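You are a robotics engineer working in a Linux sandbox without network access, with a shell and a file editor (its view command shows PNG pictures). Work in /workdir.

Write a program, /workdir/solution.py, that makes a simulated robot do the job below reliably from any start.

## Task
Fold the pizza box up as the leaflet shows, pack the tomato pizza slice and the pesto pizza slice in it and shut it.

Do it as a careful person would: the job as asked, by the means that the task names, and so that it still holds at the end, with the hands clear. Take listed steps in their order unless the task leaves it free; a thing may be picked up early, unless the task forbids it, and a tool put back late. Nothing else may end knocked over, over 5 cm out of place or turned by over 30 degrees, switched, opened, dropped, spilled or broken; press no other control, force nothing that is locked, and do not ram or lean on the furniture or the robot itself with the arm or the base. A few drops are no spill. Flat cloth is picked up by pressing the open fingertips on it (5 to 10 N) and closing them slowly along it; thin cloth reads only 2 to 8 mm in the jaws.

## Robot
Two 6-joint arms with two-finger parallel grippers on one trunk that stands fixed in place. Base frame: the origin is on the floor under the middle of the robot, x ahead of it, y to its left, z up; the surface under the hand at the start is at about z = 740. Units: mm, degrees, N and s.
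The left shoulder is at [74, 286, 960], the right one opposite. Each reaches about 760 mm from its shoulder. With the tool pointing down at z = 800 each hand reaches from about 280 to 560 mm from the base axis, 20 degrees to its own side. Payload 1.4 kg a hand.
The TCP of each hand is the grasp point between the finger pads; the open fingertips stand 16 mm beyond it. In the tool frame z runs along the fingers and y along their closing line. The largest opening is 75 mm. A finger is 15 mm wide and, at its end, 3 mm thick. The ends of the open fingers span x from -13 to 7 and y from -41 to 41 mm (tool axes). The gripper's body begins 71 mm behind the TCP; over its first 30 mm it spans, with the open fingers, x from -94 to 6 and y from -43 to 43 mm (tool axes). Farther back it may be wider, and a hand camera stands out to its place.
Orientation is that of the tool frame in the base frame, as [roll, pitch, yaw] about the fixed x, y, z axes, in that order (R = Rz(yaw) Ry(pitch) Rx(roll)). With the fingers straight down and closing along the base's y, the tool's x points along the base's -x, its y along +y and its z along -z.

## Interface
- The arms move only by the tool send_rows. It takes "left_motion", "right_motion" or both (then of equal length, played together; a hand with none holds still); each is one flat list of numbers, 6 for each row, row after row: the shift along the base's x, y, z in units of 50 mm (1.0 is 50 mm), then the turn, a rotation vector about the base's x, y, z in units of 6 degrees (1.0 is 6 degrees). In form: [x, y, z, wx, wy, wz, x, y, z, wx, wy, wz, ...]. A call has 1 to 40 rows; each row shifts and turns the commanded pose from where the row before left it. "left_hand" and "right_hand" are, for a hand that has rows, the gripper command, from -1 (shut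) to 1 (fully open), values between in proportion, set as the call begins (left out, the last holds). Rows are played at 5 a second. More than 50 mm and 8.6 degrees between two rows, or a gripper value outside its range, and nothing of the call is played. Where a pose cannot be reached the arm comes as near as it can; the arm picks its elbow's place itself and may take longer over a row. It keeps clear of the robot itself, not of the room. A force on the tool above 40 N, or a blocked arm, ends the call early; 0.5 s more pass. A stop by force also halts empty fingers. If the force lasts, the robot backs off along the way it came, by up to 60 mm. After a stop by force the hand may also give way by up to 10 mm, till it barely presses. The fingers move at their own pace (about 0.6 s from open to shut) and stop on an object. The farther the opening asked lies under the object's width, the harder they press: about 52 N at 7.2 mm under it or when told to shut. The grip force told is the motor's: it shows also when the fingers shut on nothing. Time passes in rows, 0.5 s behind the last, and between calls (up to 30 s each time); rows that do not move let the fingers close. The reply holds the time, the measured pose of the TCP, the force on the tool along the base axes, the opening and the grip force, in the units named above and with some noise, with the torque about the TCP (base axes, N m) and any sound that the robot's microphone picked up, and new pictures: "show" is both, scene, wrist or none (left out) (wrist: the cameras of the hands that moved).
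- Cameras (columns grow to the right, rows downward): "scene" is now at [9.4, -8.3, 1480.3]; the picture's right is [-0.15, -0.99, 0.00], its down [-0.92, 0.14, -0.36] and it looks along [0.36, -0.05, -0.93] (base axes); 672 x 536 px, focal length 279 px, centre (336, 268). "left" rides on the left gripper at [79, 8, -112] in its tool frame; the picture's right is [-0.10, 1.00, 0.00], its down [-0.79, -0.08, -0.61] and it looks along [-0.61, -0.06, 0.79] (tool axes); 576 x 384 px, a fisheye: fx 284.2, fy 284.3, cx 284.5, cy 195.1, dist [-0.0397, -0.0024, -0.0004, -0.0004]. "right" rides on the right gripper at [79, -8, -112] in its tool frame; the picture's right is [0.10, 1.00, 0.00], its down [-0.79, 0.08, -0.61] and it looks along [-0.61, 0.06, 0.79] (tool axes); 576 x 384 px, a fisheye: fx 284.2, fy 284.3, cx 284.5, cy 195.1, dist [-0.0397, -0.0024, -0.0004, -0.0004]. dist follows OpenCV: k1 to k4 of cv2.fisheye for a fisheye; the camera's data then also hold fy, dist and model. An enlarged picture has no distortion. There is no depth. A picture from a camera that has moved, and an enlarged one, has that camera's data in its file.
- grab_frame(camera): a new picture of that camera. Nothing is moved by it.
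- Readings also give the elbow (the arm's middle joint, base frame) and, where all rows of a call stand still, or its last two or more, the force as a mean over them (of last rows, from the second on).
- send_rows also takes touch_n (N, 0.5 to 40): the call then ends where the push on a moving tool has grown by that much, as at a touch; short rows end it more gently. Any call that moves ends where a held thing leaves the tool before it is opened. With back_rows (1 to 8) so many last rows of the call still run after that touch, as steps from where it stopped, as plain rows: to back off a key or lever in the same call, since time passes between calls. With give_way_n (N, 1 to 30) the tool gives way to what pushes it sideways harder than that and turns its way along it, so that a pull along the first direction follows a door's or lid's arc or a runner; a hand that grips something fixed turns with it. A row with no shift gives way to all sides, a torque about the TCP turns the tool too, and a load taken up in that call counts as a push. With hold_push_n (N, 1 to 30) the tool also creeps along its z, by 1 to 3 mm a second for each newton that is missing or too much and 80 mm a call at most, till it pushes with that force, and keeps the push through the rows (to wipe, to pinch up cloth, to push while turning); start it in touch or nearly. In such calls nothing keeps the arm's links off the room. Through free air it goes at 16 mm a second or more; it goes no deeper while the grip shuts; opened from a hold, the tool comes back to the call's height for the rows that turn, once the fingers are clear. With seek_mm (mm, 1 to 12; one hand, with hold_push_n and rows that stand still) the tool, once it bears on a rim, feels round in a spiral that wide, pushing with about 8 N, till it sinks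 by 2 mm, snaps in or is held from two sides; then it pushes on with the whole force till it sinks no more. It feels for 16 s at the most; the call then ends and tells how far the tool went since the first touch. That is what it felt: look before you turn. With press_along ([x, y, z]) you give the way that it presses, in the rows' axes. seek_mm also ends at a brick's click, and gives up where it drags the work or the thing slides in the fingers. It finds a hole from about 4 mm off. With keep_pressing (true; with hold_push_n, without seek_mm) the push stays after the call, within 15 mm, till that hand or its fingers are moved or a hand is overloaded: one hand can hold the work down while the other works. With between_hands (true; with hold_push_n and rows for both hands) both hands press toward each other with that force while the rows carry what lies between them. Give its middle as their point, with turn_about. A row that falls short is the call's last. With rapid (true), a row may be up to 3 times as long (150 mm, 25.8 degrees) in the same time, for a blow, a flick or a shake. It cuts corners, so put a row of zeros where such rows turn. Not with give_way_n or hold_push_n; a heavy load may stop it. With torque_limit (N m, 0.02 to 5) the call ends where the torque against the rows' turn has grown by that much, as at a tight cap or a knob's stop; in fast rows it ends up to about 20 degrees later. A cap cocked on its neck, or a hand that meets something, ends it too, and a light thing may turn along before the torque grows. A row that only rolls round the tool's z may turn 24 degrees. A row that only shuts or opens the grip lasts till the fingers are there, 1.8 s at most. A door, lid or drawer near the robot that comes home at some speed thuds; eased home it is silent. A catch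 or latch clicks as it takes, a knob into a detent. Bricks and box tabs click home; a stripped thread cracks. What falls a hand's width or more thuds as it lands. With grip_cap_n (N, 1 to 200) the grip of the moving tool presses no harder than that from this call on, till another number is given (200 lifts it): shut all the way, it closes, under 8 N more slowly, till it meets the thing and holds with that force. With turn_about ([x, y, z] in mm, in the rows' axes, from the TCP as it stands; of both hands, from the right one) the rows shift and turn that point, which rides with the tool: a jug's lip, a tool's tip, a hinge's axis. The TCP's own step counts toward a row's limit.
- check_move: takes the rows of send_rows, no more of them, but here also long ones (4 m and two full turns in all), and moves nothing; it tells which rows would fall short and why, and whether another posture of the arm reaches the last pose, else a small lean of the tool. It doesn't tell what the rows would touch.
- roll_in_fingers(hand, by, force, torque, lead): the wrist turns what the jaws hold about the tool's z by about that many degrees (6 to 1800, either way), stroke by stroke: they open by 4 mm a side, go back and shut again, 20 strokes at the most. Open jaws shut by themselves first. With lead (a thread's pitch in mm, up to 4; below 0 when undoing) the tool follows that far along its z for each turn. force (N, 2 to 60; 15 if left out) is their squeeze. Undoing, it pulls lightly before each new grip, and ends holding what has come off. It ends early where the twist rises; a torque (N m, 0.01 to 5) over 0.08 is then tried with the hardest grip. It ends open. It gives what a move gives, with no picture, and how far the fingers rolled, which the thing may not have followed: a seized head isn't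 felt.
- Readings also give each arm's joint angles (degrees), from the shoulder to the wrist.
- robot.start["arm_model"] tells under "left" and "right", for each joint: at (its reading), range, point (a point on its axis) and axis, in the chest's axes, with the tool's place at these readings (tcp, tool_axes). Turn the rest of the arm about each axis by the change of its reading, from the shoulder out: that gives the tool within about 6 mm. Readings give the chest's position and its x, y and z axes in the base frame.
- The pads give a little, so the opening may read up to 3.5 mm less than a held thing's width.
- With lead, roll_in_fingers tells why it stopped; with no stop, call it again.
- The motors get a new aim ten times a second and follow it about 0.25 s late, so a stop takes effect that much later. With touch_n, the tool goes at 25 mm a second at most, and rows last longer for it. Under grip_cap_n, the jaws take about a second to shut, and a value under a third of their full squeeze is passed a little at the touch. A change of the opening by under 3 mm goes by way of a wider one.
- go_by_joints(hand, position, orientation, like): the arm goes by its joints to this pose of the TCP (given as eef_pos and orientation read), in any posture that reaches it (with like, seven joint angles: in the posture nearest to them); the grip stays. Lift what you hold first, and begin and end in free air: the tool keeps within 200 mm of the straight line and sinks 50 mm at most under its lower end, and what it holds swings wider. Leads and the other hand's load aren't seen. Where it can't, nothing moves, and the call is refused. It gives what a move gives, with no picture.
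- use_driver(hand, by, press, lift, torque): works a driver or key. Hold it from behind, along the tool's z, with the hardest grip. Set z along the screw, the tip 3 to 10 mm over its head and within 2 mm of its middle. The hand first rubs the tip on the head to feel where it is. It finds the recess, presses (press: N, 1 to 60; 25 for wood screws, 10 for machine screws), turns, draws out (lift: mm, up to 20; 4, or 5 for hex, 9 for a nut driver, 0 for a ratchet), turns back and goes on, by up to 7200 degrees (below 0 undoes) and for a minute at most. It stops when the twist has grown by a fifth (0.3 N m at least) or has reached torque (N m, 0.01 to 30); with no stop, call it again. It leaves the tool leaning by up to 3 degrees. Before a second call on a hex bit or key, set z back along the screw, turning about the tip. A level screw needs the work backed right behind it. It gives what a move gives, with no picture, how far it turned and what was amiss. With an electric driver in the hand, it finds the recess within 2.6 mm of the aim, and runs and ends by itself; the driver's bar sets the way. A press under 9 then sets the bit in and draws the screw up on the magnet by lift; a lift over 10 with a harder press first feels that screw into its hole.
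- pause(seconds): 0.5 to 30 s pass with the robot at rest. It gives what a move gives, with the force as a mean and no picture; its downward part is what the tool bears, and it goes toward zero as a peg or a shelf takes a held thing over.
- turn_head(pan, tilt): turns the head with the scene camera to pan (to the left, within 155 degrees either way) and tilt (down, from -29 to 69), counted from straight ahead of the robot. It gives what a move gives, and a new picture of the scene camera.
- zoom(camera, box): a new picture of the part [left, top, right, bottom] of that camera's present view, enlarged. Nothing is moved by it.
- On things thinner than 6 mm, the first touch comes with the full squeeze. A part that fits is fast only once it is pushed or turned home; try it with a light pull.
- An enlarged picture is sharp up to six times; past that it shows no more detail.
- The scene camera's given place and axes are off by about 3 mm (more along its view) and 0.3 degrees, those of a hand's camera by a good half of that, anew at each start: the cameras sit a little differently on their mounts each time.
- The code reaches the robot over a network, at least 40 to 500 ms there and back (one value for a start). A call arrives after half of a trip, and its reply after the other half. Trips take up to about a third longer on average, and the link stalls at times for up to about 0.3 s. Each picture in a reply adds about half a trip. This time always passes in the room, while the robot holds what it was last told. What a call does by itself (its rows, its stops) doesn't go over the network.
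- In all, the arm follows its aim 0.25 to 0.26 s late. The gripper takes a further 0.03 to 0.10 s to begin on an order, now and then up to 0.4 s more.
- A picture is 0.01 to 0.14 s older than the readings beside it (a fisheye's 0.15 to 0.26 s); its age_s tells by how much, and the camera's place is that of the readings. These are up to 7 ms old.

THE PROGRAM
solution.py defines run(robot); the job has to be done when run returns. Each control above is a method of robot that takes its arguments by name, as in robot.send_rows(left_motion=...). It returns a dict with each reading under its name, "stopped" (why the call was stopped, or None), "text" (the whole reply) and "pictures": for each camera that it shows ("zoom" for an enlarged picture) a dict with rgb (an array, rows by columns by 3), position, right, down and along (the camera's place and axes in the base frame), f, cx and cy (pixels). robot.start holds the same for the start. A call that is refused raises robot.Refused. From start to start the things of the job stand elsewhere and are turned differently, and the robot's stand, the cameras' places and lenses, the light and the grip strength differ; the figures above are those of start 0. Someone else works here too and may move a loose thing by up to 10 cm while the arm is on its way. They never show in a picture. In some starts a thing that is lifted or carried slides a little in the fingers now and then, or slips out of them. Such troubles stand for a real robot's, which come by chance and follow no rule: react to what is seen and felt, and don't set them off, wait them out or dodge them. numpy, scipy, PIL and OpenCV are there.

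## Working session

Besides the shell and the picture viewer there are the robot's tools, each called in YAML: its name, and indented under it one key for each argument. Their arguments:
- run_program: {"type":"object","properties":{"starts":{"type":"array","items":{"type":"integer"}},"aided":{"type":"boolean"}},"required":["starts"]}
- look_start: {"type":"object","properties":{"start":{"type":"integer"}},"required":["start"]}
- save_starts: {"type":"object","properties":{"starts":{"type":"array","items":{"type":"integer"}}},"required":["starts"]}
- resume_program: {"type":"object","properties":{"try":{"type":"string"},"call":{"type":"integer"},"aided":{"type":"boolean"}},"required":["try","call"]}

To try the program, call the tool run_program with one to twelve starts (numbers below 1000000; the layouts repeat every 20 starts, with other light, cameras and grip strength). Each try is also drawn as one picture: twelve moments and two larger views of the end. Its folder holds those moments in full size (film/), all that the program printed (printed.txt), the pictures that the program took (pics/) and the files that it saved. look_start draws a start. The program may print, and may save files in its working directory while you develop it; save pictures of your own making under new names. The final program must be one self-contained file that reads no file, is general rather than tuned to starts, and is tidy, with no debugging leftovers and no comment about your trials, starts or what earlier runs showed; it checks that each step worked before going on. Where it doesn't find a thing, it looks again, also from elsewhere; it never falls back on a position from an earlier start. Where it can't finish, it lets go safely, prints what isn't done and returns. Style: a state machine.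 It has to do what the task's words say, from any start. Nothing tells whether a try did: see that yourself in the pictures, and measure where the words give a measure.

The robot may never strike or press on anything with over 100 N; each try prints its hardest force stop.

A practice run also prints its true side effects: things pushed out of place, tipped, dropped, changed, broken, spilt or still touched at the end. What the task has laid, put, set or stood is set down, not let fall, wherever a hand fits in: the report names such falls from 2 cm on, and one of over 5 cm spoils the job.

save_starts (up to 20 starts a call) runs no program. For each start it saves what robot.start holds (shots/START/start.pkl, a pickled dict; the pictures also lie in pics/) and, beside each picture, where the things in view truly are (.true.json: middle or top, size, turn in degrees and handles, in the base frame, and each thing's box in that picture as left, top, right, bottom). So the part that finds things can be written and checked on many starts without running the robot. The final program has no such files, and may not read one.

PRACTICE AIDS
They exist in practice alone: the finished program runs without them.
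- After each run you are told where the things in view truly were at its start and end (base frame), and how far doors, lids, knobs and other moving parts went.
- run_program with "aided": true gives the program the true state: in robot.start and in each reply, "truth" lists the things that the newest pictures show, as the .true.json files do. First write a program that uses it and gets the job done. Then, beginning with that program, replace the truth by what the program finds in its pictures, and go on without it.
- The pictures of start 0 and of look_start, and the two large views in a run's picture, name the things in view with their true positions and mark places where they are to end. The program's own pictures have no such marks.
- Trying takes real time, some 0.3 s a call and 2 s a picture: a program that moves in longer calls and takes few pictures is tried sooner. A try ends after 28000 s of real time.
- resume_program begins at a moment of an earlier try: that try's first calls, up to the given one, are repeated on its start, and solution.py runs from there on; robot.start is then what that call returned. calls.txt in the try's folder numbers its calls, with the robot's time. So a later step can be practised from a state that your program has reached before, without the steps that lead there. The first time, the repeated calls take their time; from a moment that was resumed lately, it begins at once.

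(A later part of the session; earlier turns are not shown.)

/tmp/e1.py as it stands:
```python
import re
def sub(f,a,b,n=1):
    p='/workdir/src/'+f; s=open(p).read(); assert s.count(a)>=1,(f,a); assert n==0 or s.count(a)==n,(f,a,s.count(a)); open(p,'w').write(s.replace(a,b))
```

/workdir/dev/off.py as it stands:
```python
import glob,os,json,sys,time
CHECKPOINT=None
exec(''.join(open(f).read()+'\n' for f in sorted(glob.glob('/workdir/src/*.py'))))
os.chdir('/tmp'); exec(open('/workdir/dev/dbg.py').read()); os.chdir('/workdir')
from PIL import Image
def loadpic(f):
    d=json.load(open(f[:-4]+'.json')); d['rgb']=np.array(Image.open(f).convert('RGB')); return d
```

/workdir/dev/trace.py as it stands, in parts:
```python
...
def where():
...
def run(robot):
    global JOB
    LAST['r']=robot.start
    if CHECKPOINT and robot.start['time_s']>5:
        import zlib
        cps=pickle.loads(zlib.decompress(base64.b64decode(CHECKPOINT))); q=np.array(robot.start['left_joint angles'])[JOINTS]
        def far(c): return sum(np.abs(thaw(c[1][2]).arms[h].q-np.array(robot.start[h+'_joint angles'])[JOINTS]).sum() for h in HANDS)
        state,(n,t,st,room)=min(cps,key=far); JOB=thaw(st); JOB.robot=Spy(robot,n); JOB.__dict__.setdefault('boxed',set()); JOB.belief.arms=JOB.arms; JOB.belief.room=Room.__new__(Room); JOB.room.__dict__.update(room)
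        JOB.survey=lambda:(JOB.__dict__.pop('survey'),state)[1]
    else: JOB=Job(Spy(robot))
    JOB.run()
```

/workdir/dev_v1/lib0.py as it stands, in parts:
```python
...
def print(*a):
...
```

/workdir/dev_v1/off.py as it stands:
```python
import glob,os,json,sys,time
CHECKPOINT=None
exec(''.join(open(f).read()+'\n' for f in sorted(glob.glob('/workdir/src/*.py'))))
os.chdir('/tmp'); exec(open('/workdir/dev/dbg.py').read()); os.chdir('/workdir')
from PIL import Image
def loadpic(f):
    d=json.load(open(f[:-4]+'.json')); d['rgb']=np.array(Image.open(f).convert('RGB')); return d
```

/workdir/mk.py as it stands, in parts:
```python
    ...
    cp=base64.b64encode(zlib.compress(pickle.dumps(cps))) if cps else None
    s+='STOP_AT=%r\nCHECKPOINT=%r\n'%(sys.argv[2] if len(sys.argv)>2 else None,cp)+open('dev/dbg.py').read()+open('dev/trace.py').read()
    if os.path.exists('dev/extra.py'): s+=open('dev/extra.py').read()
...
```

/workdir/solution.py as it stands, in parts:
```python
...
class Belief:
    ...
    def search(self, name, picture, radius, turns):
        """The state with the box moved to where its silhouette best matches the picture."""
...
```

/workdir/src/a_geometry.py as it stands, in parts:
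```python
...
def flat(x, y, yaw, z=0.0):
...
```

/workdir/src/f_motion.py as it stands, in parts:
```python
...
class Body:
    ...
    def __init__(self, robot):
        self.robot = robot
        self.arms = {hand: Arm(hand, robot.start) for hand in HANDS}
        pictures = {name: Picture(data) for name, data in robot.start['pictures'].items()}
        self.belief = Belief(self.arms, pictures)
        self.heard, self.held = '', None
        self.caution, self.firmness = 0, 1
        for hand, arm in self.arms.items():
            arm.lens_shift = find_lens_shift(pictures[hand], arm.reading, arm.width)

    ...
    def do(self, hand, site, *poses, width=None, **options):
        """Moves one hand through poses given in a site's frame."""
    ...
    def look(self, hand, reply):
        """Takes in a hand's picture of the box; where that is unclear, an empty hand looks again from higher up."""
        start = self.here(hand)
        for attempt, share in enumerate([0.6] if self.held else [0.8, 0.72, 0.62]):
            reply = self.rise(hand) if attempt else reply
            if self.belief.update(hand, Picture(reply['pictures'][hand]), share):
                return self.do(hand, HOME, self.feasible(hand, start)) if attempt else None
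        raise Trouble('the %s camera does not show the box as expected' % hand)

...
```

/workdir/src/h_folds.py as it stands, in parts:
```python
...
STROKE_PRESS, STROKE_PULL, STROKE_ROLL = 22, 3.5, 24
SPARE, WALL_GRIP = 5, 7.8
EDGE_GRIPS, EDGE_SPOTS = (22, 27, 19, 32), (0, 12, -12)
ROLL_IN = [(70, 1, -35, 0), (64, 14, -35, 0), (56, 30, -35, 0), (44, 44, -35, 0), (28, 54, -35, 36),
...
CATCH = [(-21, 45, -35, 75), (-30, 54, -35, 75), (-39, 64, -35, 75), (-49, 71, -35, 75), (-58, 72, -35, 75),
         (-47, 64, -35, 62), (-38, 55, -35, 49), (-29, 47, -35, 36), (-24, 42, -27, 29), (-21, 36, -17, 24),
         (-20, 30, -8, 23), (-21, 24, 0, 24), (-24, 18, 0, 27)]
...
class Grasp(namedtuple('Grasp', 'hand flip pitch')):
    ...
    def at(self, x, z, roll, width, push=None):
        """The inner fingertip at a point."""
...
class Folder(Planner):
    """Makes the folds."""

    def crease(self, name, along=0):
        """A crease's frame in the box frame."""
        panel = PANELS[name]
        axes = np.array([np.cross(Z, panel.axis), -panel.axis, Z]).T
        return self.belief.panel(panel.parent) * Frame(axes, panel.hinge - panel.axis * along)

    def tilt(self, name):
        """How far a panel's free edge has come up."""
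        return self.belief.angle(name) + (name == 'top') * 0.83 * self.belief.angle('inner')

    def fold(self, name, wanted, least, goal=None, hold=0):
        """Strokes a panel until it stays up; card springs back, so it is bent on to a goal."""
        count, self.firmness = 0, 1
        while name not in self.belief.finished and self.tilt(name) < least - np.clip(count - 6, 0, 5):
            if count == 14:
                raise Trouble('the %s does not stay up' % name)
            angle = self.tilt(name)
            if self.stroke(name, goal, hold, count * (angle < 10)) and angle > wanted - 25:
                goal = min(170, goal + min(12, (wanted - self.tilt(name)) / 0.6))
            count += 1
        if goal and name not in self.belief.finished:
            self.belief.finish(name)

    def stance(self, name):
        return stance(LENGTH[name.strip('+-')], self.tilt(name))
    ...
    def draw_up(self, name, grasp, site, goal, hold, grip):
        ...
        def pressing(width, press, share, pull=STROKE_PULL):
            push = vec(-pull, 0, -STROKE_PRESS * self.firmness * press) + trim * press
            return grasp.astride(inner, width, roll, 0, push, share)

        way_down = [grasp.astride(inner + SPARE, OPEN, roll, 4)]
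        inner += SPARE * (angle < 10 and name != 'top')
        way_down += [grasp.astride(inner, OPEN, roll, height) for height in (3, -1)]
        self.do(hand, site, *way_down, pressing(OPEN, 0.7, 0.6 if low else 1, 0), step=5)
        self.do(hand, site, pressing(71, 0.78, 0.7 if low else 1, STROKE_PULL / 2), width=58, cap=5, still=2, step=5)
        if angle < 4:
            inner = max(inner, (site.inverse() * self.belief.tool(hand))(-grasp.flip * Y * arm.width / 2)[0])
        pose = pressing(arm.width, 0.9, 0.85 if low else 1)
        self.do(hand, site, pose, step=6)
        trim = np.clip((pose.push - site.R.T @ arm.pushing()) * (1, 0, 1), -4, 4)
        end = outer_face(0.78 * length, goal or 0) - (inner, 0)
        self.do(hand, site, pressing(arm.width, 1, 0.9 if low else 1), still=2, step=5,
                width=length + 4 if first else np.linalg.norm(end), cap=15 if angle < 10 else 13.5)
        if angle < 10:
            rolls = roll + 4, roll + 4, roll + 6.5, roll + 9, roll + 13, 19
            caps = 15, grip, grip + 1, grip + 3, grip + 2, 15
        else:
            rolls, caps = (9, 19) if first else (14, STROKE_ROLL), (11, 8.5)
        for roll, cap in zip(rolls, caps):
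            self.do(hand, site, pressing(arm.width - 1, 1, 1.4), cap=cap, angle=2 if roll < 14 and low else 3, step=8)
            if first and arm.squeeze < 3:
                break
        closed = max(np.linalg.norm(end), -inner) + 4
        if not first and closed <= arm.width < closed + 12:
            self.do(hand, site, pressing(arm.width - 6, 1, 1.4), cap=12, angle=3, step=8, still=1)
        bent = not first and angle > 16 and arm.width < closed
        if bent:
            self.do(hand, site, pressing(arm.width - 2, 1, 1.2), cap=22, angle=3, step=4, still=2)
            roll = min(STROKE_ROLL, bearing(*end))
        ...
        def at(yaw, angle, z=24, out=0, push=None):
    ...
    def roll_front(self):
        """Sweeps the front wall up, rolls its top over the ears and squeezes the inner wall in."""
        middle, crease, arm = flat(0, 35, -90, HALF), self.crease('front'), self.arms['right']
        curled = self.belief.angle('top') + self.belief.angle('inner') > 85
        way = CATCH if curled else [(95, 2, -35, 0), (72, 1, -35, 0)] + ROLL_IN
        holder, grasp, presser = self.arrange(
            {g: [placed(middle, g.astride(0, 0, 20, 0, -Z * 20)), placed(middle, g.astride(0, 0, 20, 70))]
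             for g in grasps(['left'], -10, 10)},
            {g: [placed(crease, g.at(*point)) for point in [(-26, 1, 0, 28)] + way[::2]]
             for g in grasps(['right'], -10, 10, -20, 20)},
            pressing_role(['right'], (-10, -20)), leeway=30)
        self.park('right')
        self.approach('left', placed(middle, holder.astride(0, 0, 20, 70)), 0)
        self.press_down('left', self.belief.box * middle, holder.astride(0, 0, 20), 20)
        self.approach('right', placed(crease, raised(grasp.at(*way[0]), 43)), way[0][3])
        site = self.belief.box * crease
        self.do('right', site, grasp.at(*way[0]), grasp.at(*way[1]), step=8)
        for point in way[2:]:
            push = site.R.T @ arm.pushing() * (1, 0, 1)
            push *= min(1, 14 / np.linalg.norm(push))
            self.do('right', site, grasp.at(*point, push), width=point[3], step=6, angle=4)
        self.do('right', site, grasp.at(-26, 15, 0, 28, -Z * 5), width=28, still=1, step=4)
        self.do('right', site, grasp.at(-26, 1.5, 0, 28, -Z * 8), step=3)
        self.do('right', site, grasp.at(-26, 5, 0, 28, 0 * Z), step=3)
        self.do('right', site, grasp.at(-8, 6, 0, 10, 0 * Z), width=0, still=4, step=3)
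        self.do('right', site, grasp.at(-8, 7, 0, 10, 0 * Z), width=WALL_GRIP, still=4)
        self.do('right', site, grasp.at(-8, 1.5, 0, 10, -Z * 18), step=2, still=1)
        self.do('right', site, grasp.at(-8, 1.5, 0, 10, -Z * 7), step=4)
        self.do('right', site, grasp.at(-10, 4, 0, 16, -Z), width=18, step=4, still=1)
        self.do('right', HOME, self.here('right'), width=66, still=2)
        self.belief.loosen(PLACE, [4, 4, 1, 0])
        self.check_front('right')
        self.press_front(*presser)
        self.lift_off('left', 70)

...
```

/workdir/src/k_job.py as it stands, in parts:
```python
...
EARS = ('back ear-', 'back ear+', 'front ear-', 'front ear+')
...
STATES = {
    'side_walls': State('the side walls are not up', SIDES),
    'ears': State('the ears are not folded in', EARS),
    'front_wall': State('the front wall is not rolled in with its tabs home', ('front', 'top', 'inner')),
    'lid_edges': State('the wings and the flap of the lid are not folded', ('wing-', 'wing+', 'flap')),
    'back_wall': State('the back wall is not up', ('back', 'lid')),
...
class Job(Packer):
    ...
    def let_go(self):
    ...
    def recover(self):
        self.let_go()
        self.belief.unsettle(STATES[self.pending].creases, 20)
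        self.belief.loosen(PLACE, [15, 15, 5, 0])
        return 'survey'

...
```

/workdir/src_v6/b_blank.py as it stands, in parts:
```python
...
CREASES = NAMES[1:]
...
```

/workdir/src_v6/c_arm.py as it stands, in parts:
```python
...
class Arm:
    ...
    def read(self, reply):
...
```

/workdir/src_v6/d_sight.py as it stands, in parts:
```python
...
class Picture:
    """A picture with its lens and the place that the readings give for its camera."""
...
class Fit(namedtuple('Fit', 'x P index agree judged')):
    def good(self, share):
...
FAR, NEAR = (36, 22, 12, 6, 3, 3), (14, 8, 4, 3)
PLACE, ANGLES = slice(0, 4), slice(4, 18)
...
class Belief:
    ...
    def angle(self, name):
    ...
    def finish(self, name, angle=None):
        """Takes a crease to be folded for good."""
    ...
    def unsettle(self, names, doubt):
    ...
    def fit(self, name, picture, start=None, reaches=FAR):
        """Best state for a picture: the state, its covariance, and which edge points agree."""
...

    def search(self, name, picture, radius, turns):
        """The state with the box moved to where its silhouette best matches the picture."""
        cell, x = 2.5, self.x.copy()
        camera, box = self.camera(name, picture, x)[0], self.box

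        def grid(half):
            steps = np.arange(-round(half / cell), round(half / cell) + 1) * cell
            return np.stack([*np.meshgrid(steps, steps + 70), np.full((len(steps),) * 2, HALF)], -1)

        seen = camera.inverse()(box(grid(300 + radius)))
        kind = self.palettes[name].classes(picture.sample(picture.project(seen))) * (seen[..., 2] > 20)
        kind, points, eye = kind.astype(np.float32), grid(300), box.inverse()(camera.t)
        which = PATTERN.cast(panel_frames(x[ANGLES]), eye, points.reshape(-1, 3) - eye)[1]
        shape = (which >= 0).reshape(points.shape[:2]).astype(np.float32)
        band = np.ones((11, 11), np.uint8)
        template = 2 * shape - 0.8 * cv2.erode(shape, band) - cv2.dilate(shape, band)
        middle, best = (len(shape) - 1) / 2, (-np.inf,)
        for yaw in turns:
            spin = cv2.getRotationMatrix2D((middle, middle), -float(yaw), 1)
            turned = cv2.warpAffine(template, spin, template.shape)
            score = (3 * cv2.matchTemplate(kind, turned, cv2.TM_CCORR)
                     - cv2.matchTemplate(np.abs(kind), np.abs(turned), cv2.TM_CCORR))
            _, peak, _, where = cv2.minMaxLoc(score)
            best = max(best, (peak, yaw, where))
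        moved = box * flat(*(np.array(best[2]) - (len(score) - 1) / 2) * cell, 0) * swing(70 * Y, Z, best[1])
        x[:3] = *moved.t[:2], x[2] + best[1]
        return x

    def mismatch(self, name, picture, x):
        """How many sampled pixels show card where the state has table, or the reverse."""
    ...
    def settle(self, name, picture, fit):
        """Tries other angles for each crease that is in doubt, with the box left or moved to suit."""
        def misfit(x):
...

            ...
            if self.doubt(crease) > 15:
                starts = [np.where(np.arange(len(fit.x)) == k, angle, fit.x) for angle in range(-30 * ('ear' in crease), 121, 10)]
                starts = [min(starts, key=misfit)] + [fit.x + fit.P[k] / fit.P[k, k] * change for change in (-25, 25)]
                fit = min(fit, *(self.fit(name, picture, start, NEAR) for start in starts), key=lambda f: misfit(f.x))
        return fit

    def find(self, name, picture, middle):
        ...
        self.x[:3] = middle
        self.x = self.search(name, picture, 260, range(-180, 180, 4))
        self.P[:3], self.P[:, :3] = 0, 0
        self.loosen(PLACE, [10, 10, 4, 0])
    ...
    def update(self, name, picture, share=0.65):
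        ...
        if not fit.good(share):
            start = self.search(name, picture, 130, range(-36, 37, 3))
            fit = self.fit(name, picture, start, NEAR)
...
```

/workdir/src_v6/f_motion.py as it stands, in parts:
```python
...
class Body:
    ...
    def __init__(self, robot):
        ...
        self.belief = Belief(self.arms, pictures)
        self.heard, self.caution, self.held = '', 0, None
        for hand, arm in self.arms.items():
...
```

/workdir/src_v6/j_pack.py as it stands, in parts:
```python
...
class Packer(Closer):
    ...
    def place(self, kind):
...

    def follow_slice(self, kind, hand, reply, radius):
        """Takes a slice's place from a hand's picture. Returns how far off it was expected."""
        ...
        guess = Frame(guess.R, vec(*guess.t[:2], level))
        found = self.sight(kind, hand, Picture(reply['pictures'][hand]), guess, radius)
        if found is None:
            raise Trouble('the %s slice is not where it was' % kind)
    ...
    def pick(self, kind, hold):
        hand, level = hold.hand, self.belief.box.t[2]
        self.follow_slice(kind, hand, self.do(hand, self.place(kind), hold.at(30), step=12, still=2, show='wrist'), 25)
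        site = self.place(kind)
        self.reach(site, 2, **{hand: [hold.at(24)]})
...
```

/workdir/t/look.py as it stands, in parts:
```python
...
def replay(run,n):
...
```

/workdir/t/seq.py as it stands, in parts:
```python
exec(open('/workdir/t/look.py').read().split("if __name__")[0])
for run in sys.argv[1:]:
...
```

```bash
cd /workdir; grep -n "width=WALL_GRIP" solution.py | cut -c1-30; L=$(grep -n "width=WALL_GRIP" solution.py | cut -d: -f1); for s in 20 21 23 24 25 29 30 31 36 37 39; do python3 - $s $L <<'E'
import sys,re
s,L=sys.argv[1],int(sys.argv[2]); o=''
for l in open('/workdir/runs/077_start%s/verb.txt'%s):
    m=re.match(r'(\d+) roll_front:(\d+) .* r\[\s*(\S+)\s+(\S+)\s+(\S+)\] w(\S+) g(\d+)',l)
    if m and L-1<=int(m[2])<=L+4 and int(m[2])!=L+2:
        g=lambda k:(re.search(k+r'=(-?\d+)',l) or [0,'0'])[1]
        o+=('\n%s@%s '%(s,m[1]) if int(m[2])==L-1 else '')+'| z%s w%s g%s f%s t%s '%(m[5],m[6],m[7],g('front'),g('top'))
print(o.strip())
E
done
```

```text
1489:        self.do('right', 
20@491 | z5 w8.4 g52 f90 t70 | z5 w9.1 g9 f90 t70 | z0 w9.2 g10 f90 t76 | z3 w18.2 g0 f89 t77 | z5 w66.0 g0 f89 t77
21@722 | z2 w8.6 g53 f90 t70 | z0 w9.1 g16 f90 t70 | z-5 w9.1 g16 f90 t75 | z1 w17.7 g1 f89 t76 | z1 w65.9 g0 f89 t77
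23@701 | z2 w8.5 g54 f90 t71 | z2 w9.2 g9 f90 t71 | z-2 w9.3 g10 f90 t77 | z1 w18.4 g0 f89 t78 | z2 w65.2 g0 f89 t78
24@414 | z7 w8.5 g57 f90 t69 | z4 w9.0 g10 f90 t69 | z0 w9.0 g10 f90 t74 | z-1 w9.1 g10 f90 t75 | z2 w18.5 g1 f90 t76 | z4 w66.5 g0 f89 t76
25@494 | z7 w8.7 g33 f90 t69 | z7 w8.7 g33 f90 t69 | z3 w8.7 g33 f90 t70 | z2 w8.7 g33 f90 t71 | z5 w17.6 g0 f90 t70 | z6 w65.8 g0 f52 t55 
25@543 | z5 w8.5 g59 f90 t68 | z5 w9.0 g10 f90 t68 | z1 w9.0 g10 f90 t72 | z3 w17.9 g0 f90 t73 | z5 w65.8 g0 f90 t74
29@486 | z2 w8.1 g56 f90 t69 | z3 w9.1 g10 f90 t69 | z-1 w9.1 g10 f90 t72 | z-1 w9.1 g10 f90 t72 | z2 w18.2 g0 f90 t74 | z1 w66.5 g0 f90 t75
30@1006 | z35 w0.1 g43 f91 t88 | z37 w8.1 g0 f80 t90 | z31 w8.1 g0 f73 t96 | z34 w17.5 g0 f69 t95 | z37 w65.7 g0 f52 t57 
30@1042 | z34 w0.3 g40 f91 t88 | z35 w8.3 g0 f84 t89 | z30 w7.8 g0 f86 t98 | z34 w18.3 g0 f86 t97 | z40 w65.7 g0 f57 t59 
30@1080 | z33 w0.0 g43 f83 t93 | z35 w7.8 g0 f83 t94 | z30 w7.9 g0 f85 t93 | z32 w17.7 g0 f87 t98 | z41 w66.3 g1 f64 t83 
30@1116 | z36 w0.2 g39 f50 t92 | z37 w8.1 g0 f50 t92 | z32 w8.2 g0 f52 t88 | z36 w17.6 g0 f53 t89 | z43 w66.2 g0 f44 t91 
30@1154 | z8 w2.1 g56 f5 t81 | z8 w8.8 g3 f8 t76 | z-1 w8.8 g1 f0 t82 | z4 w17.8 g1 f4 t76 | z6 w65.7 g0 f13 t58
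31@639 | z4 w8.6 g40 f90 t71 | z3 w9.1 g8 f90 t71 | z-3 w9.2 g8 f90 t77 | z1 w18.1 g1 f89 t77 | z2 w66.0 g0 f89 t77
36@490 | z4 w8.5 g36 f90 t70 | z3 w8.5 g36 f90 t70 | z-2 w8.5 g36 f90 t71 | z2 w17.4 g0 f90 t74 | z3 w66.3 g0 f90 t74
37@443 | z5 w8.7 g29 f90 t68 | z5 w8.7 g27 f90 t68 | z0 w8.8 g29 f90 t69 | z1 w17.8 g1 f88 t72 | z1 w66.3 g0 f52 t55 
37@481 | z5 w8.0 g53 f90 t70 | z4 w8.9 g10 f90 t70 | z-2 w9.0 g10 f90 t76 | z2 w18.2 g0 f89 t76 | z4 w65.5 g0 f89 t76
39@701 | z5 w8.7 g29 f90 t70 | z5 w8.7 g29 f90 t70 | z-3 w8.7 g29 f90 t70 | z1 w17.7 g0 f90 t70 | z3 w66.3 g0 f90 t70 
39@746 | z4 w8.4 g52 f90 t69 | z3 w9.0 g9 f90 t69 | z-3 w9.0 g9 f90 t72 | z1 w18.2 g0 f90 t74 | z2 w65.9 g0 f89 t75
```

```bash
cd /workdir; F() { sh V $1 $2 $3 top,inner,front | sed 's/l\[[^]]*\] w[0-9.]* g[0-9]* F\[[^]]*\] W[0-9]* //; s/roll_front //; s/T([^)]*)//; s/front=/f/; s/inner=/i/; s/top=/t/'; }; F 077_start30 932 1012 | grep -v "travel\|let_go\|views" | awk 'NR<12 || NR>26' | head -56
```

```text
932 r[2 -84 54] w36.2 g0 F[1 3 -2] W5  f78 i7 t50
933 r[2 -74 52] w36.0 g0 F[0 2 -3] W5  f89 i7 t50
934 r[3 -70 48] w36.0 g0 F[0 2 -6] W4  f91 i9 t59
935 r[3 -67 38] w36.0 g0 F[0 0 -6] W5  f91 i11 t80
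936 r[2 -71 27] w35.9 g0 F[0 -1 -7] W5  f90 i12 t94
937 r[1 -73 19] w35.9 g1 F[0 -2 -8] W5  f91 i23 t98
938 r[3 -73 17] w27.4 g6 F[0 0 -7] W5  f90 i34 t98
939 r[2 -73 18] w31.0 g1 F[1 1 -15] W5  f90 i31 t97
940 r[2 -71 20] w28.2 g3 F[0 1 -15] W1  f90 i30 t97
941 r[3 -71 20] w28.2 g3 F[0 1 -15] W1  f90 i30 t97
942 r[2 -71 21] w28.2 g3 F[0 1 -14] W0  f90 i30 t97
958 r[0 -62 22] w28.1 g3 F[1 0 -14] W1  f87 i30 t97
968 anchor r[0 -60 88] w42.2 g0 F[0 0 2] W1  f52 i15 t57
970 anchor r[1 -59 91] w42.2 g0 F[0 0 1] W0  f52 i15 t57
 LOOK scene 261/294 d(2,-0,-0)
 LOOK right 217/255 d(2,-0,-0) inner 5/15 top 31/57
 LOOK left 214/290 d(2,-0,-0) inner 6/15 top 29/57
 LOOK left None d(2,-0,-0) inner 6/15 top 29/57
977 rise  f52 i15 t57
 LOOK left None d(2,-0,-0) inner 6/15 top 29/57
978 rise  f52 i15 t57
 LOOK left 86/130 d(2,-0,-0) inner 7/15 top 29/57
979 shift_box  f52 i15 t57
980 carry  f52 i15 t57
981 carry  f52 i15 t57
982 carry  f52 i15 t57
983 carry  f52 i15 t57
984 rise  f52 i15 t57
 LOOK left 100/119 d(2,11,0) front 61/52 top 35/57
 ARRANGE ('left', -1, 0), 'right', -1, 0), ('right', 90, -10)) at [344.5 108. 0.3] 26.5s
 LOOK left 207/226 d(1,-2,1) front 67/52 top 42/57
986 press_down  f52 i15 t57
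987 press_down  f52 i15 t57
 LOOK right 134/139 d(-1,-4,1) front 63/52 top 45/57
989 r[0 -159 2] w0.0 g42 F[0 1 -2] W0  f52 i15 t57
990 r[1 -158 2] w0.0 g42 F[0 1 -2] W0  f52 i15 t57
991 r[-4 -154 7] w0.0 g42 F[0 -1 1] W0  f52 i15 t57
992 r[0 -147 29] w0.0 g41 F[0 0 0] W0  f52 i15 t57
993 r[-1 -132 42] w0.0 g42 F[0 -1 1] W1  f52 i15 t57
994 r[-1 -132 42] w36.1 g0 F[0 -2 2] W1  f52 i15 t57
995 r[1 -118 51] w36.1 g0 F[0 0 0] W0  f52 i15 t57
996 r[-1 -102 52] w36.1 g0 F[0 1 -1] W1  f53 i15 t58
997 r[0 -90 50] w36.1 g0 F[0 0 -1] W2  f62 i15 t63
998 r[0 -83 48] w36.1 g0 F[0 1 -2] W0  f67 i16 t69
999 r[0 -79 44] w36.1 g0 F[0 0 -1] W2  f70 i18 t78
1000 r[0 -76 40] w36.1 g0 F[0 0 -1] W2  f71 i21 t86
1001 r[0 -78 35] w36.1 g0 F[0 0 -5] W4  f71 i24 t88
1002 r[0 -78 32] w35.8 g0 F[0 1 -10] W10  f72 i26 t88
1003 r[-1 -78 32] w28.5 g4 F[0 1 -11] W10  f74 i27 t88
1004 r[-2 -78 31] w28.6 g4 F[1 3 -20] W19  f75 i27 t88
1005 r[-1 -77 32] w28.7 g3 F[1 2 -11] W11  f75 i27 t87
1006 r[-1 -74 35] w0.1 g43 F[1 2 -11] W12  f91 i14 t88
1007 r[-1 -74 37] w8.1 g0 F[1 2 -11] W12  f80 i14 t90
1008 r[-4 -81 31] w8.1 g0 F[1 3 -29] W28  f73 i11 t96
1009 r[-3 -79 33] w8.1 g0 F[1 3 -20] W19  f73 i11 t97
1010 r[-2 -78 34] w17.5 g0 F[1 2 -14] W13  f69 i16 t95
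```

```bash
cd /workdir; W=110 sh L 077_start30 325 385 | head -8; sh V 077_start30 360 376 side- | grep draw_up
```

```text
332 side- (left, -1, 0) 2->1 true 6 [401 99 7] d(0,6,1) 
347 side- (left, -1, 0) 1->7 true 12 [412 96 5] d(3,4,-0) 
354 shift [412 96 5] goal [360. 100.] 0 -> [365 97 1]
365 side- (left, -1, -10) 7->23 true 27 [369 100 2] d(1,3,1) 
381 TROUBLE in side_walls [fold:1342,:1387, look:1109] the left camera does not show the box as expected
381 == recover t=957 T(417,95,0,2,0) d(-52,6,-1) side- 87/33
383 == survey t=967 T(417,95,0,2,0) d(1,1,0) 
360 draw_up l[-83 9 -2] w65.6 g9 F[3 0 -22] W18 T(361,97,0,1,0) side-=12
361 draw_up l[-80 8 6] w61.1 g7 F[2 -1 -19] W16 T(361,97,0,1,0) side-=41
362 draw_up l[-75 9 9] w52.5 g6 F[3 -1 -18] W14 T(363,96,0,1,0) side-=59
363 draw_up l[-81 11 17] w75.0 g0 F[0 1 -6] W2 T(368,97,0,1,0) side-=27
368 draw_up l[-80 -3 0] w75.1 g0 F[-3 -1 -17] W12 T(368,97,0,1,0) side-=27
369 draw_up l[-79 -2 -1] w73.2 g7 F[-1 -1 -18] W14 T(367,97,0,1,0) side-=27
370 draw_up l[-79 -2 -1] w73.2 g7 F[0 -1 -21] W15 T(367,97,0,1,0) side-=27
371 draw_up l[-78 -1 0] w65.1 g9 F[3 -1 -22] W18 T(369,97,0,1,0) side-=28
372 draw_up l[-73 -2 6] w55.8 g6 F[3 -1 -19] W15 T(371,97,0,1,0) side-=57
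373 draw_up l[-66 -1 7] w41.5 g4 F[5 -1 -17] W15 T(380,97,0,2,0) side-=67
374 draw_up l[-48 -3 6] w27.3 g18 F[4 -1 -21] W19 T(410,96,0,2,0) side-=56
375 draw_up l[-48 -3 7] w26.3 g18 F[4 0 -18] W17 T(411,96,0,2,0) side-=58
376 draw_up l[-47 -4 9] w21.7 g19 F[3 0 -20] W17 T(412,96,0,2,0) side-=63
```

```bash
cd /workdir; cat t/look.py | head -30; python3 - <<'E'
import re,glob
# per run: box slip and width in the 2nd-stage strokes
for d in sorted(glob.glob('/workdir/runs/077*')):
    rows=[]; cur=None
    for l in open(d+'/verb.txt'):
        m=re.match(r'(\d+) (\w+):\d+ .*?T\((-?\d+),(-?\d+)',l)
        if not m: continue
        if m[2]=='draw_up':
            cur=cur or (int(m[3]),int(m[4])); last=(int(m[3]),int(m[4])); n=m[1]
        elif cur: rows.append(round(((cur[0]-last[0])**2+(cur[1]-last[1])**2)**.5)); cur=None
    print(d[-2:],' '.join(map(str,rows[:16])))
E
```

```text
exec(open('/workdir/dev/off.py').read())
def replay(run,n):
    d='/workdir/runs/%s/'%run; L=pickle.load(open(d+'look_%d.pkl'%n,'rb')); name,(x,P,pal,arms),T=L[:3]
    arms=thaw(arms); fs=sorted(glob.glob(d+'pics/*_%s.json'%name))
    if len(L)>3:
        f=min(fs,key=lambda f:(lambda j:np.abs(np.array(j['position'])-L[3][0]).sum()+abs(j.get('age_s',0)-L[3][1]))(json.load(open(f))))
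    else:
        ns=[k for k in sorted(int(os.path.basename(f)[5:-4]) for f in glob.glob(d+'look_*.pkl')) if pickle.load(open(d+'look_%d.pkl'%k,'rb'))[0]==name]; f=fs[1+ns.index(n)]
    pic=Picture(loadpic(f[:-5]+'.png')); B=Belief.__new__(Belief); B.x,B.P,B.palettes,B.arms=x,P,thaw(pal),arms
    B.finished=set(); B.room=None
    if len(L)>4: B.__dict__.update(L[4])
    cps=[f for f in glob.glob(d+'cp_*.pkl') if int(f.split('_')[-1][:-4])<=n]
    if cps:
        B.room=Room.__new__(Room); B.room.__dict__.update(pickle.load(open(max(cps,key=lambda f:int(f.split('_')[-1][:-4])),'rb'))[3])
    return B,name,pic,dict(truth=T or [])
if __name__=='__main__' and len(sys.argv)>1 and sys.argv[0].endswith('look.py'):
    ims=[]
    for a in sys.argv[1:]:
        run,n=a.split(':'); B,name,pic,T=replay(run,int(n)); print(a,name,bstr(B),'|',tstr(T),B.palettes[name].__dict__,B.x[OFFSETS[name]], name!='scene' and B.arms[name].lens_shift)
        im0=overlay(B,name,pic); f=B.fit(name,pic); print('  first',f.agree.sum(),f.judged.sum()); g=B.update(name,pic); print('  after',g and (g.agree.sum(),g.judged.sum()),bstr(B),B.x[OFFSETS[name]])
        ims.append(np.hstack([cv2.resize(i,(691,461),interpolation=cv2.INTER_AREA) for i in (im0,overlay(B,name,pic,g or f))]))
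    Image.fromarray(np.vstack(ims)).save('/tmp/a.png')
20 1 5 4 2 6 1 2 9 2 6 1 3 14 12 19 16
21 4 6 1 9 2 6 2 4 6 1 5 18 2 10 14 19
23 1 9 4 12 8 17 10 5 6 6 13 8 45 23 6 15
24 1 1 1 6 3 1 1 3 11 6 10 4 19 19 14 19
25 4 4 1 5 1 2 18 1 29 5 17 6 15 17 14 20
29 1 8 14 1 6 5 2 13 6 19 41 13 2 17 22 10
30 2 8 1 1 6 11 6 7 7 1 5 7 3 4 9 19
31 7 11 19 21 3 12 6 6 10 26 2 7 4 2 23 24
33 1 1 5 1 2 1 4 11 5 21 15 18 19 25 37
36 2 1 1 1 1 20 1 1 1 18 12 6 9 16 13 6
37 4 3 1 2 2 1 1 7 5 0 7 2 5 2 8 8
39 6 5 10 1 5 5 1 1 1 24 13 19 2 3 1 16
```

```bash
cd /workdir; python3 - <<'E'
exec(open('/tmp/e1.py').read())
sub('d_sight.py','''                starts = [np.where(np.arange(len(fit.x)) == k, angle, fit.x) for angle in range(-30 * ('ear' in crease), 121, 10)]
                starts = [min(starts, key=misfit)] + [fit.x + fit.P[k] / fit.P[k, k] * change for change in (-25, 25)]
''','''                angles = range(-30 * ('ear' in crease), 121, 10)
                starts = [np.where(np.arange(len(fit.x)) == k, angle, fit.x) for angle in angles]
                changes = (-25, 25) if fit.good(0.9) else (-65, -45, -25, 25, 50)
                starts = [min(starts, key=misfit)] + [fit.x + fit.P[k] / fit.P[k, k] * change for change in changes]
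''')
E
python3 mk.py dev; cd t; ls ../runs/077_start30/look_3[78]*; time python3 lk.py 077_start33:222 077_start33:223 077_start30:379 077_start30:380 | cut -c1-260
```

```text
../runs/077_start30/look_379.pkl
../runs/077_start30/look_380.pkl
../runs/077_start30/look_381.pkl
../runs/077_start30/look_383.pkl
../runs/077_start30/look_384.pkl
../runs/077_start30/look_386.pkl
../runs/077_start30/look_387.pkl
077_start33:222 left B(303,95,-0.6) be+=3 be-=-2 fe-=-2 side+=87 side-=88 | T(263,105,0,-4,0) side+=23 side-=83 | first 45 66 after 44/66 B(295,95,-1.7) be+=3 be-=-2 fe+=2 fe-=-2 side+=96 side-=88
077_start33:223 left B(303,95,-0.6) be+=3 be-=-2 fe-=-2 side+=87 side-=88 | T(263,105,0,-4,0) side+=23 side-=83 | first 51 74 after 50/73 B(296,98,-1.5) be+=3 be-=-2 fe+=5 fe-=-2 side+=94 side-=88
077_start30:379 left B(365,101,1.5) be+=-11 fe+=-2 fe-=2 side+=90 side-=87 | T(417,95,0,2,0) be+=-10 side+=87 side-=33 | first 4 129 after 83/83 B(414,99,2.3) be+=-11 fe+=-2 side+=90 side-=43
077_start30:380 left B(365,101,1.5) be+=-11 fe+=-2 fe-=2 side+=90 side-=87 | T(417,95,0,2,0) be+=-10 side+=87 side-=33 | first 1 135 after 87/87 B(412,100,2.4) be+=-11 fe+=-2 side+=90 side-=42
real	0m18.572s
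user	0m18.238s
sys	0m0.180s
```

View /tmp/a.png

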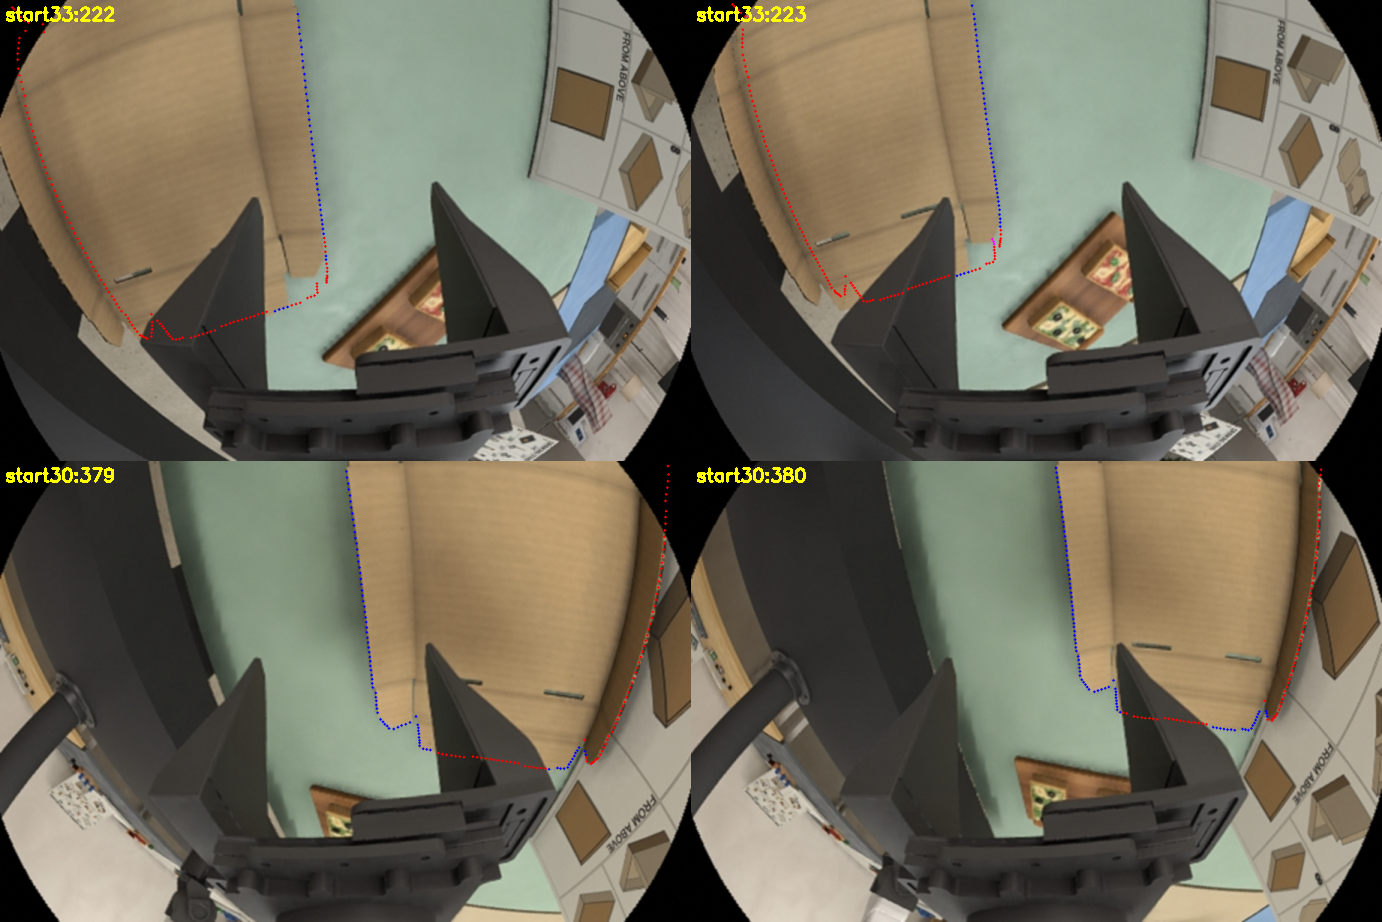

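```bash
cd /workdir; python3 - <<'E'
exec(open('/tmp/e1.py').read())
sub('d_sight.py','''                angles = range(-30 * ('ear' in crease), 121, 10)
                starts = [np.where(np.arange(len(fit.x)) == k, angle, fit.x) for angle in angles]
                changes = (-25, 25) if fit.good(0.9) else (-65, -45, -25, 25, 50)
                starts = [min(starts, key=misfit)] + [fit.x + fit.P[k] / fit.P[k, k] * change for change in changes]
''','''                angles = range(-30 * ('ear' in crease), 121, 10)
                turned = [np.where(np.arange(len(fit.x)) == k, angle, fit.x) for angle in angles]
                starts = [min(turned, key=misfit)] + [fit.x + fit.P[k] / fit.P[k, k] * change for change in (-25, 25)]
                if 'ear' not in crease and not fit.good(0.9):
                    starts += [self.search(name, picture, x, 60, (-3, 0, 3)) for x in turned[2:9:3]]
''')
sub('d_sight.py','''    def search(self, name, picture, radius, turns):
        """The state with the box moved to where its silhouette best matches the picture."""
        cell, x = 2.5, self.x.copy()
        camera, box = self.camera(name, picture, x)[0], self.box
''','''    def search(self, name, picture, x, radius, turns):
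        """A state with the box moved to where its silhouette best matches the picture."""
        cell, x = 2.5, x.copy()
        camera, box = self.camera(name, picture, x)[0], flat(*x[PLACE])
''')
sub('d_sight.py','self.search(name, picture, 260,','self.search(name, picture, self.x, 260,')
sub('d_sight.py','self.search(name, picture, 130,','self.search(name, picture, self.x, 130,')
E
python3 mk.py dev; cd t;  time python3 lk.py 077_start33:222 077_start33:223 077_start33:224 077_start30:379 077_start30:380 | cut -c1-260 | sed 's/.*| T/T/'
```

```text
T(263,105,0,-4,0) side+=23 side-=83 | first 45 66 after 44/66 B(295,95,-1.7) be+=3 be-=-2 fe+=2 fe-=-2 side+=96 side-=88
T(263,105,0,-4,0) side+=23 side-=83 | first 51 74 after 50/72 B(297,97,-1.4) be+=3 be-=-2 fe+=6 fe-=-2 side+=94 side-=88
T(263,105,0,-4,0) side+=23 side-=83 | first 51 76 after 52/77 B(297,98,-1.6) be+=3 be-=-2 fe+=7 fe-=-2 side+=92 side-=88
T(417,95,0,2,0) be+=-10 side+=87 side-=33 | first 4 129 after 59/80 B(403,105,3.5) be+=-11 fe+=-2 side+=90 side-=64
T(417,95,0,2,0) be+=-10 side+=87 side-=33 | first 1 135 after 87/87 B(405,101,3.3) be+=-11 fe+=-2 side+=90 side-=51
real	0m20.304s
user	0m20.390s
sys	0m0.131s
```

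```bash
cd /workdir/t; cat > /tmp/q.py <<'E'
exec(open('/workdir/t/look.py').read().split("if __name__")[0])
for run,n,k,true in (('077_start33',222,'side+',(263,105,-4,23)),('077_start30',379,'side-',(417,95,2,33))):
    B,name,pic,T=replay(run,n); K=4+CREASES.index(k)
    f=B.fit(name,pic); print('first',f.x[:3],f.x[K],f.agree.sum(),f.judged.sum(),B.mismatch(name,pic,f.x),'dir',(f.P[K]/f.P[K,K])[:3])
    x=B.x.copy(); x[:3]=true[:3]; x[K]=true[3]; print('true mismatch',B.mismatch(name,pic,x))
    for re_ in (FAR,NEAR):
        g=B.fit(name,pic,x,re_); print(' from true',g.x[:3],g.x[K],g.agree.sum(),g.judged.sum(),B.mismatch(name,pic,g.x))
    for a in (20,50,80):
        x=B.x.copy(); x[K]=a; s=B.search(name,pic,x,60,(-3,0,3)); g=B.fit(name,pic,s,NEAR); print(' search',a,s[:3],B.mismatch(name,pic,s),'->',g.x[:3],g.x[K].round(),g.agree.sum(),g.judged.sum(),B.mismatch(name,pic,g.x))
E
python3 /tmp/q.py
```

```text
first [295.4  95.4  -1.7] 95.89436311854443 45 66 123 dir [ 0.6  0.  -0. ]
true mismatch 138
 from true [295.4  95.5  -1.7] 95.90007186983193 45 66 123
 from true [295.3  95.4  -1.7] 95.77220868791876 44 63 123
 search 20 [260.6  91.   -0.6] 155 -> [271.   94.2  -3.1] 85.0 16 73 442
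 search 50 [264.4  93.5  -3.6] 193 -> [295.4  95.5  -1.7] 96.0 46 67 123
 search 80 [280.6  93.2  -0.6] 181 -> [295.4  95.4  -1.7] 96.0 44 66 123
first [365.5  98.3   1.4] 87.0 4 129 1003 dir [0. 0. 0.]
true mismatch 99
 from true [380.3 101.9   2.1] 105.08158169025783 49 121 287
 from true [403.2 101.4   3.9] 85.7023788068313 22 79 273
 search 20 [418.   97.7   1.5] 90 -> [401.2 104.1   3.9] 68.0 37 83 85
 search 50 [417.8 102.7   1.5] 167 -> [401.8 104.8   3.8] 67.0 45 80 89
 search 80 [404.1  99.9   4.5] 160 -> [401.5 104.7   3.9] 67.0 45 81 89
```

```bash
cd /workdir; python3 - <<'E'
import re,glob
n=0
for d in sorted(glob.glob('/workdir/runs/07[37]*')):
    call=0; out=[]
    for l in open(d+'/verb.txt'):
        m=re.match(r'(\d+) (\w+)',l)
        if m: call=m[1]; who=m[2]
        m=re.match(r'\s+LOOK (\w+) (\d+)/(\d+) (.*)',l)
        if m:
            n+=1
            if int(m[2])<0.76*int(m[3]) and '077_start33' not in d: out.append('%s %s %s %.2f %s'%(call,who[:5],m[1][0],int(m[2])/int(m[3]),m[4].strip().replace('inner 89/98 top 89/81','')[:50]))
    if out: print(d[-11:],len(out),' ; '.join(out[:4]))
print(n)
E
```

```text
077_start30 2 975 trave l 0.74 d(2,-0,-0) inner 6/15 top 29/57 ; 978 rise l 0.66 d(2,-0,-0) inner 7/15 top 29/57
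077_start36 1 251 rise l 0.67 d(7,-7,0)
077_start39 24 182 rise l 0.68 d(4,10,1) fe+ -2/-10 side+ 106/88 ; 186 rise l 0.64 d(4,10,1) fe+ -2/-10 side+ 106/88 ; 200 rise l 0.72 d(1,8,1) fe+ -2/-10 side+ 106/88 ; 204 rise l 0.63 d(3,7,1) fe+ -2/-10 side+ 106/88
3716
```

```bash
cd /workdir; python3 - <<'E'
exec(open('/tmp/e1.py').read())
sub('d_sight.py','''                turned = [np.where(np.arange(len(fit.x)) == k, angle, fit.x) for angle in angles]
                starts = [min(turned, key=misfit)] + [fit.x + fit.P[k] / fit.P[k, k] * change for change in (-25, 25)]
                if 'ear' not in crease and not fit.good(0.9):
                    starts += [self.search(name, picture, x, 60, (-3, 0, 3)) for x in turned[2:9:3]]
''','''                starts = [np.where(np.arange(len(fit.x)) == k, angle, fit.x) for angle in angles]
                changes = (-25, 25) if fit.good(0.9) else (-65, -45, -25, 25, 50)
                starts = [min(starts, key=misfit)] + [fit.x + fit.P[k] / fit.P[k, k] * change for change in changes]
''')
sub('d_sight.py','''    def search(self, name, picture, x, radius, turns):
        """A state with the box moved to where its silhouette best matches the picture."""
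        cell, x = 2.5, x.copy()
        camera, box = self.camera(name, picture, x)[0], flat(*x[PLACE])
''','''    def search(self, name, picture, radius, turns):
        """The state with the box moved to where its silhouette best matches the picture."""
        cell, x = 2.5, self.x.copy()
        camera, box = self.camera(name, picture, x)[0], self.box
''')
sub('d_sight.py','self.search(name, picture, self.x, 260,','self.search(name, picture, 260,')
sub('d_sight.py','self.search(name, picture, self.x, 130,','self.search(name, picture, 130,')
sub('f_motion.py','[0.8, 0.72, 0.62]','[0.8, 0.76, 0.72]')
sub('f_motion.py','''                played = int(re.search(r'\\d+', reply['stopped']).group()) - 1
''','''                played, step = int(re.search(r'\\d+', reply['stopped']).group()) - 1, max(step, min(20, 1.4 * step))
''')
sub('h_folds.py','            self.belief.finish(name)\n\n    def stance','            self.belief.finish(name, min(self.tilt(name), wanted))\n\n    def stance')
sub('h_folds.py','EDGE_GRIPS, EDGE_SPOTS = (22, 27, 19, 32), (0, 12, -12)','EDGE_GRIPS, EDGE_SPOTS = (15, 20, 24, 18), (0, 12, -12)')
sub('h_folds.py','''        if angle < 10:
            rolls = roll + 4, roll + 4, roll + 6.5, roll + 9, roll + 13, 19
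            caps = 15, grip, grip + 1, grip + 3, grip + 2, 15
        else:
            rolls, caps = (9, 19) if first else (14, STROKE_ROLL), (11, 8.5)
        for roll, cap in zip(rolls, caps):
            self.do(hand, site, pressing(arm.width - 1, 1, 1.4), cap=cap, angle=2 if roll < 14 and low else 3, step=8)
''','''        if goal and angle < 4 and grip > 15:
            rolls = roll + 4, roll + 4, roll + 6.5, roll + 9, roll + 13, 19
            caps = 15, grip, grip + 1, grip + 3, grip + 2, 15
        else:
            rolls, caps = (9, 19) if first else (14, STROKE_ROLL), (15, 15) if angle < 10 else (11, 8.5)
        for roll, cap in zip(rolls, caps):
            self.do(hand, site, pressing(arm.width - 1, 1, 1.4), cap=cap, angle=3, step=8)
''')
sub('h_folds.py','pressing(71, 0.78, 0.7','pressing(71, 0.8, 0.7')
sub('h_folds.py',"""        curled = self.belief.angle('top') + self.belief.angle('inner') > 85
        way = CATCH if curled else""","""        curled = self.swept or self.tilt('top') > 62
        way = CATCH if curled else""")
sub('h_folds.py',"""step=6, angle=4)
        self.do('right', site, grasp.at(-26, 15""","""step=6, angle=4)
        self.swept = not curled
        self.do('right', site, grasp.at(-26, 15""")
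sub('h_folds.py',"""width=WALL_GRIP, still=4)
""","""width=WALL_GRIP, still=4)
        for width in (WALL_GRIP + 5, WALL_GRIP) if arm.squeeze > 18 else ():
            self.do('right', site, grasp.at(-8, 7, 0, 10, 0 * Z), width=width, still=4)
""")
sub('h_folds.py','''    """Makes the folds."""
''','''    """Makes the folds."""

    def __init__(self, robot):
        super().__init__(robot)
        self.firmness, self.swept = 1, False
''')
sub('f_motion.py',"self.heard, self.held = '', None\n        self.caution, self.firmness = 0, 1","self.heard, self.caution, self.held = '', 0, None")
sub('j_pack.py','def follow_slice(self, kind, hand, reply, radius):','def follow_slice(self, kind, hand, reply, radius, **options):')
sub('j_pack.py',"Picture(reply['pictures'][hand]), guess, radius)\n","Picture(reply['pictures'][hand]), guess, radius, **options)\n")
sub('j_pack.py',"""        self.follow_slice(kind, hand, self.do(hand, self.place(kind), hold.at(30), step=12, still=2, show='wrist'), 25)
""","""        reply = self.do(hand, self.place(kind), hold.at(30), step=12, still=2, show='wrist')
        self.follow_slice(kind, hand, reply, 25, yaws=range(-18, 19, 6))
""")
sub('k_job.py','''        self.let_go()
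        self.belief.unsettle(STATES[self.pending].creases, 20)
''','''        """Lets go and doubts what was done last."""
        self.let_go()
        if self.pending == 'ears' and self.belief.finished.isdisjoint(EARS):
            self.pending = 'side_walls'
        if self.pending in ('side_walls', 'lid_edges'):
            self.belief.finished -= set(STATES[self.pending].creases)
        self.belief.unsettle(STATES[self.pending].creases, 20)
''')
s=open('dev/trace.py').read()
s=s.replace("JOB.__dict__.setdefault('boxed',set());","JOB.__dict__.setdefault('boxed',set()); JOB.__dict__.setdefault('swept',False);")
open('dev/trace.py','w').write(s)
E
grep -h "TROUBLE" runs/077_start20/log.txt runs/077_start36/log.txt | cut -c1-160; grep -h -B1 "TROUBLE" runs/077_start36/log.txt | head -1 | cut -c1-250
python3 mk.py dev; cd t; python3 smoke.py 6 2>&1 | tail -2; FAIL=0.02 python3 smoke.py 6 2>&1 | tail -3
```

```text
170 TROUBLE in ears ['ears:1912', 'fold_ear:1449', 'command_for:376'] a pose of the left hand is out of reach
523 TROUBLE in lid_edges ['stroke:1369', 'approach:1119', 'travel:1074'] the arm fell short of a pose
  NOTE 523 left hand out of reach, approached as far as the arm can: row 19 (row 19: the arm would meet the robot's body; short by 1.0 mm and 5.0 degrees)
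3:survey 6:calibrate 132:side_walls 172:ears 250:front_wall 412:lid_edges 426:back_wall 466:packing 496:shut 
start 6 calls 496 8s
back_wall: the arm stopped: in row 1: force
shut: the arm stopped: in row 1: force
start 6 calls 520 8s
```

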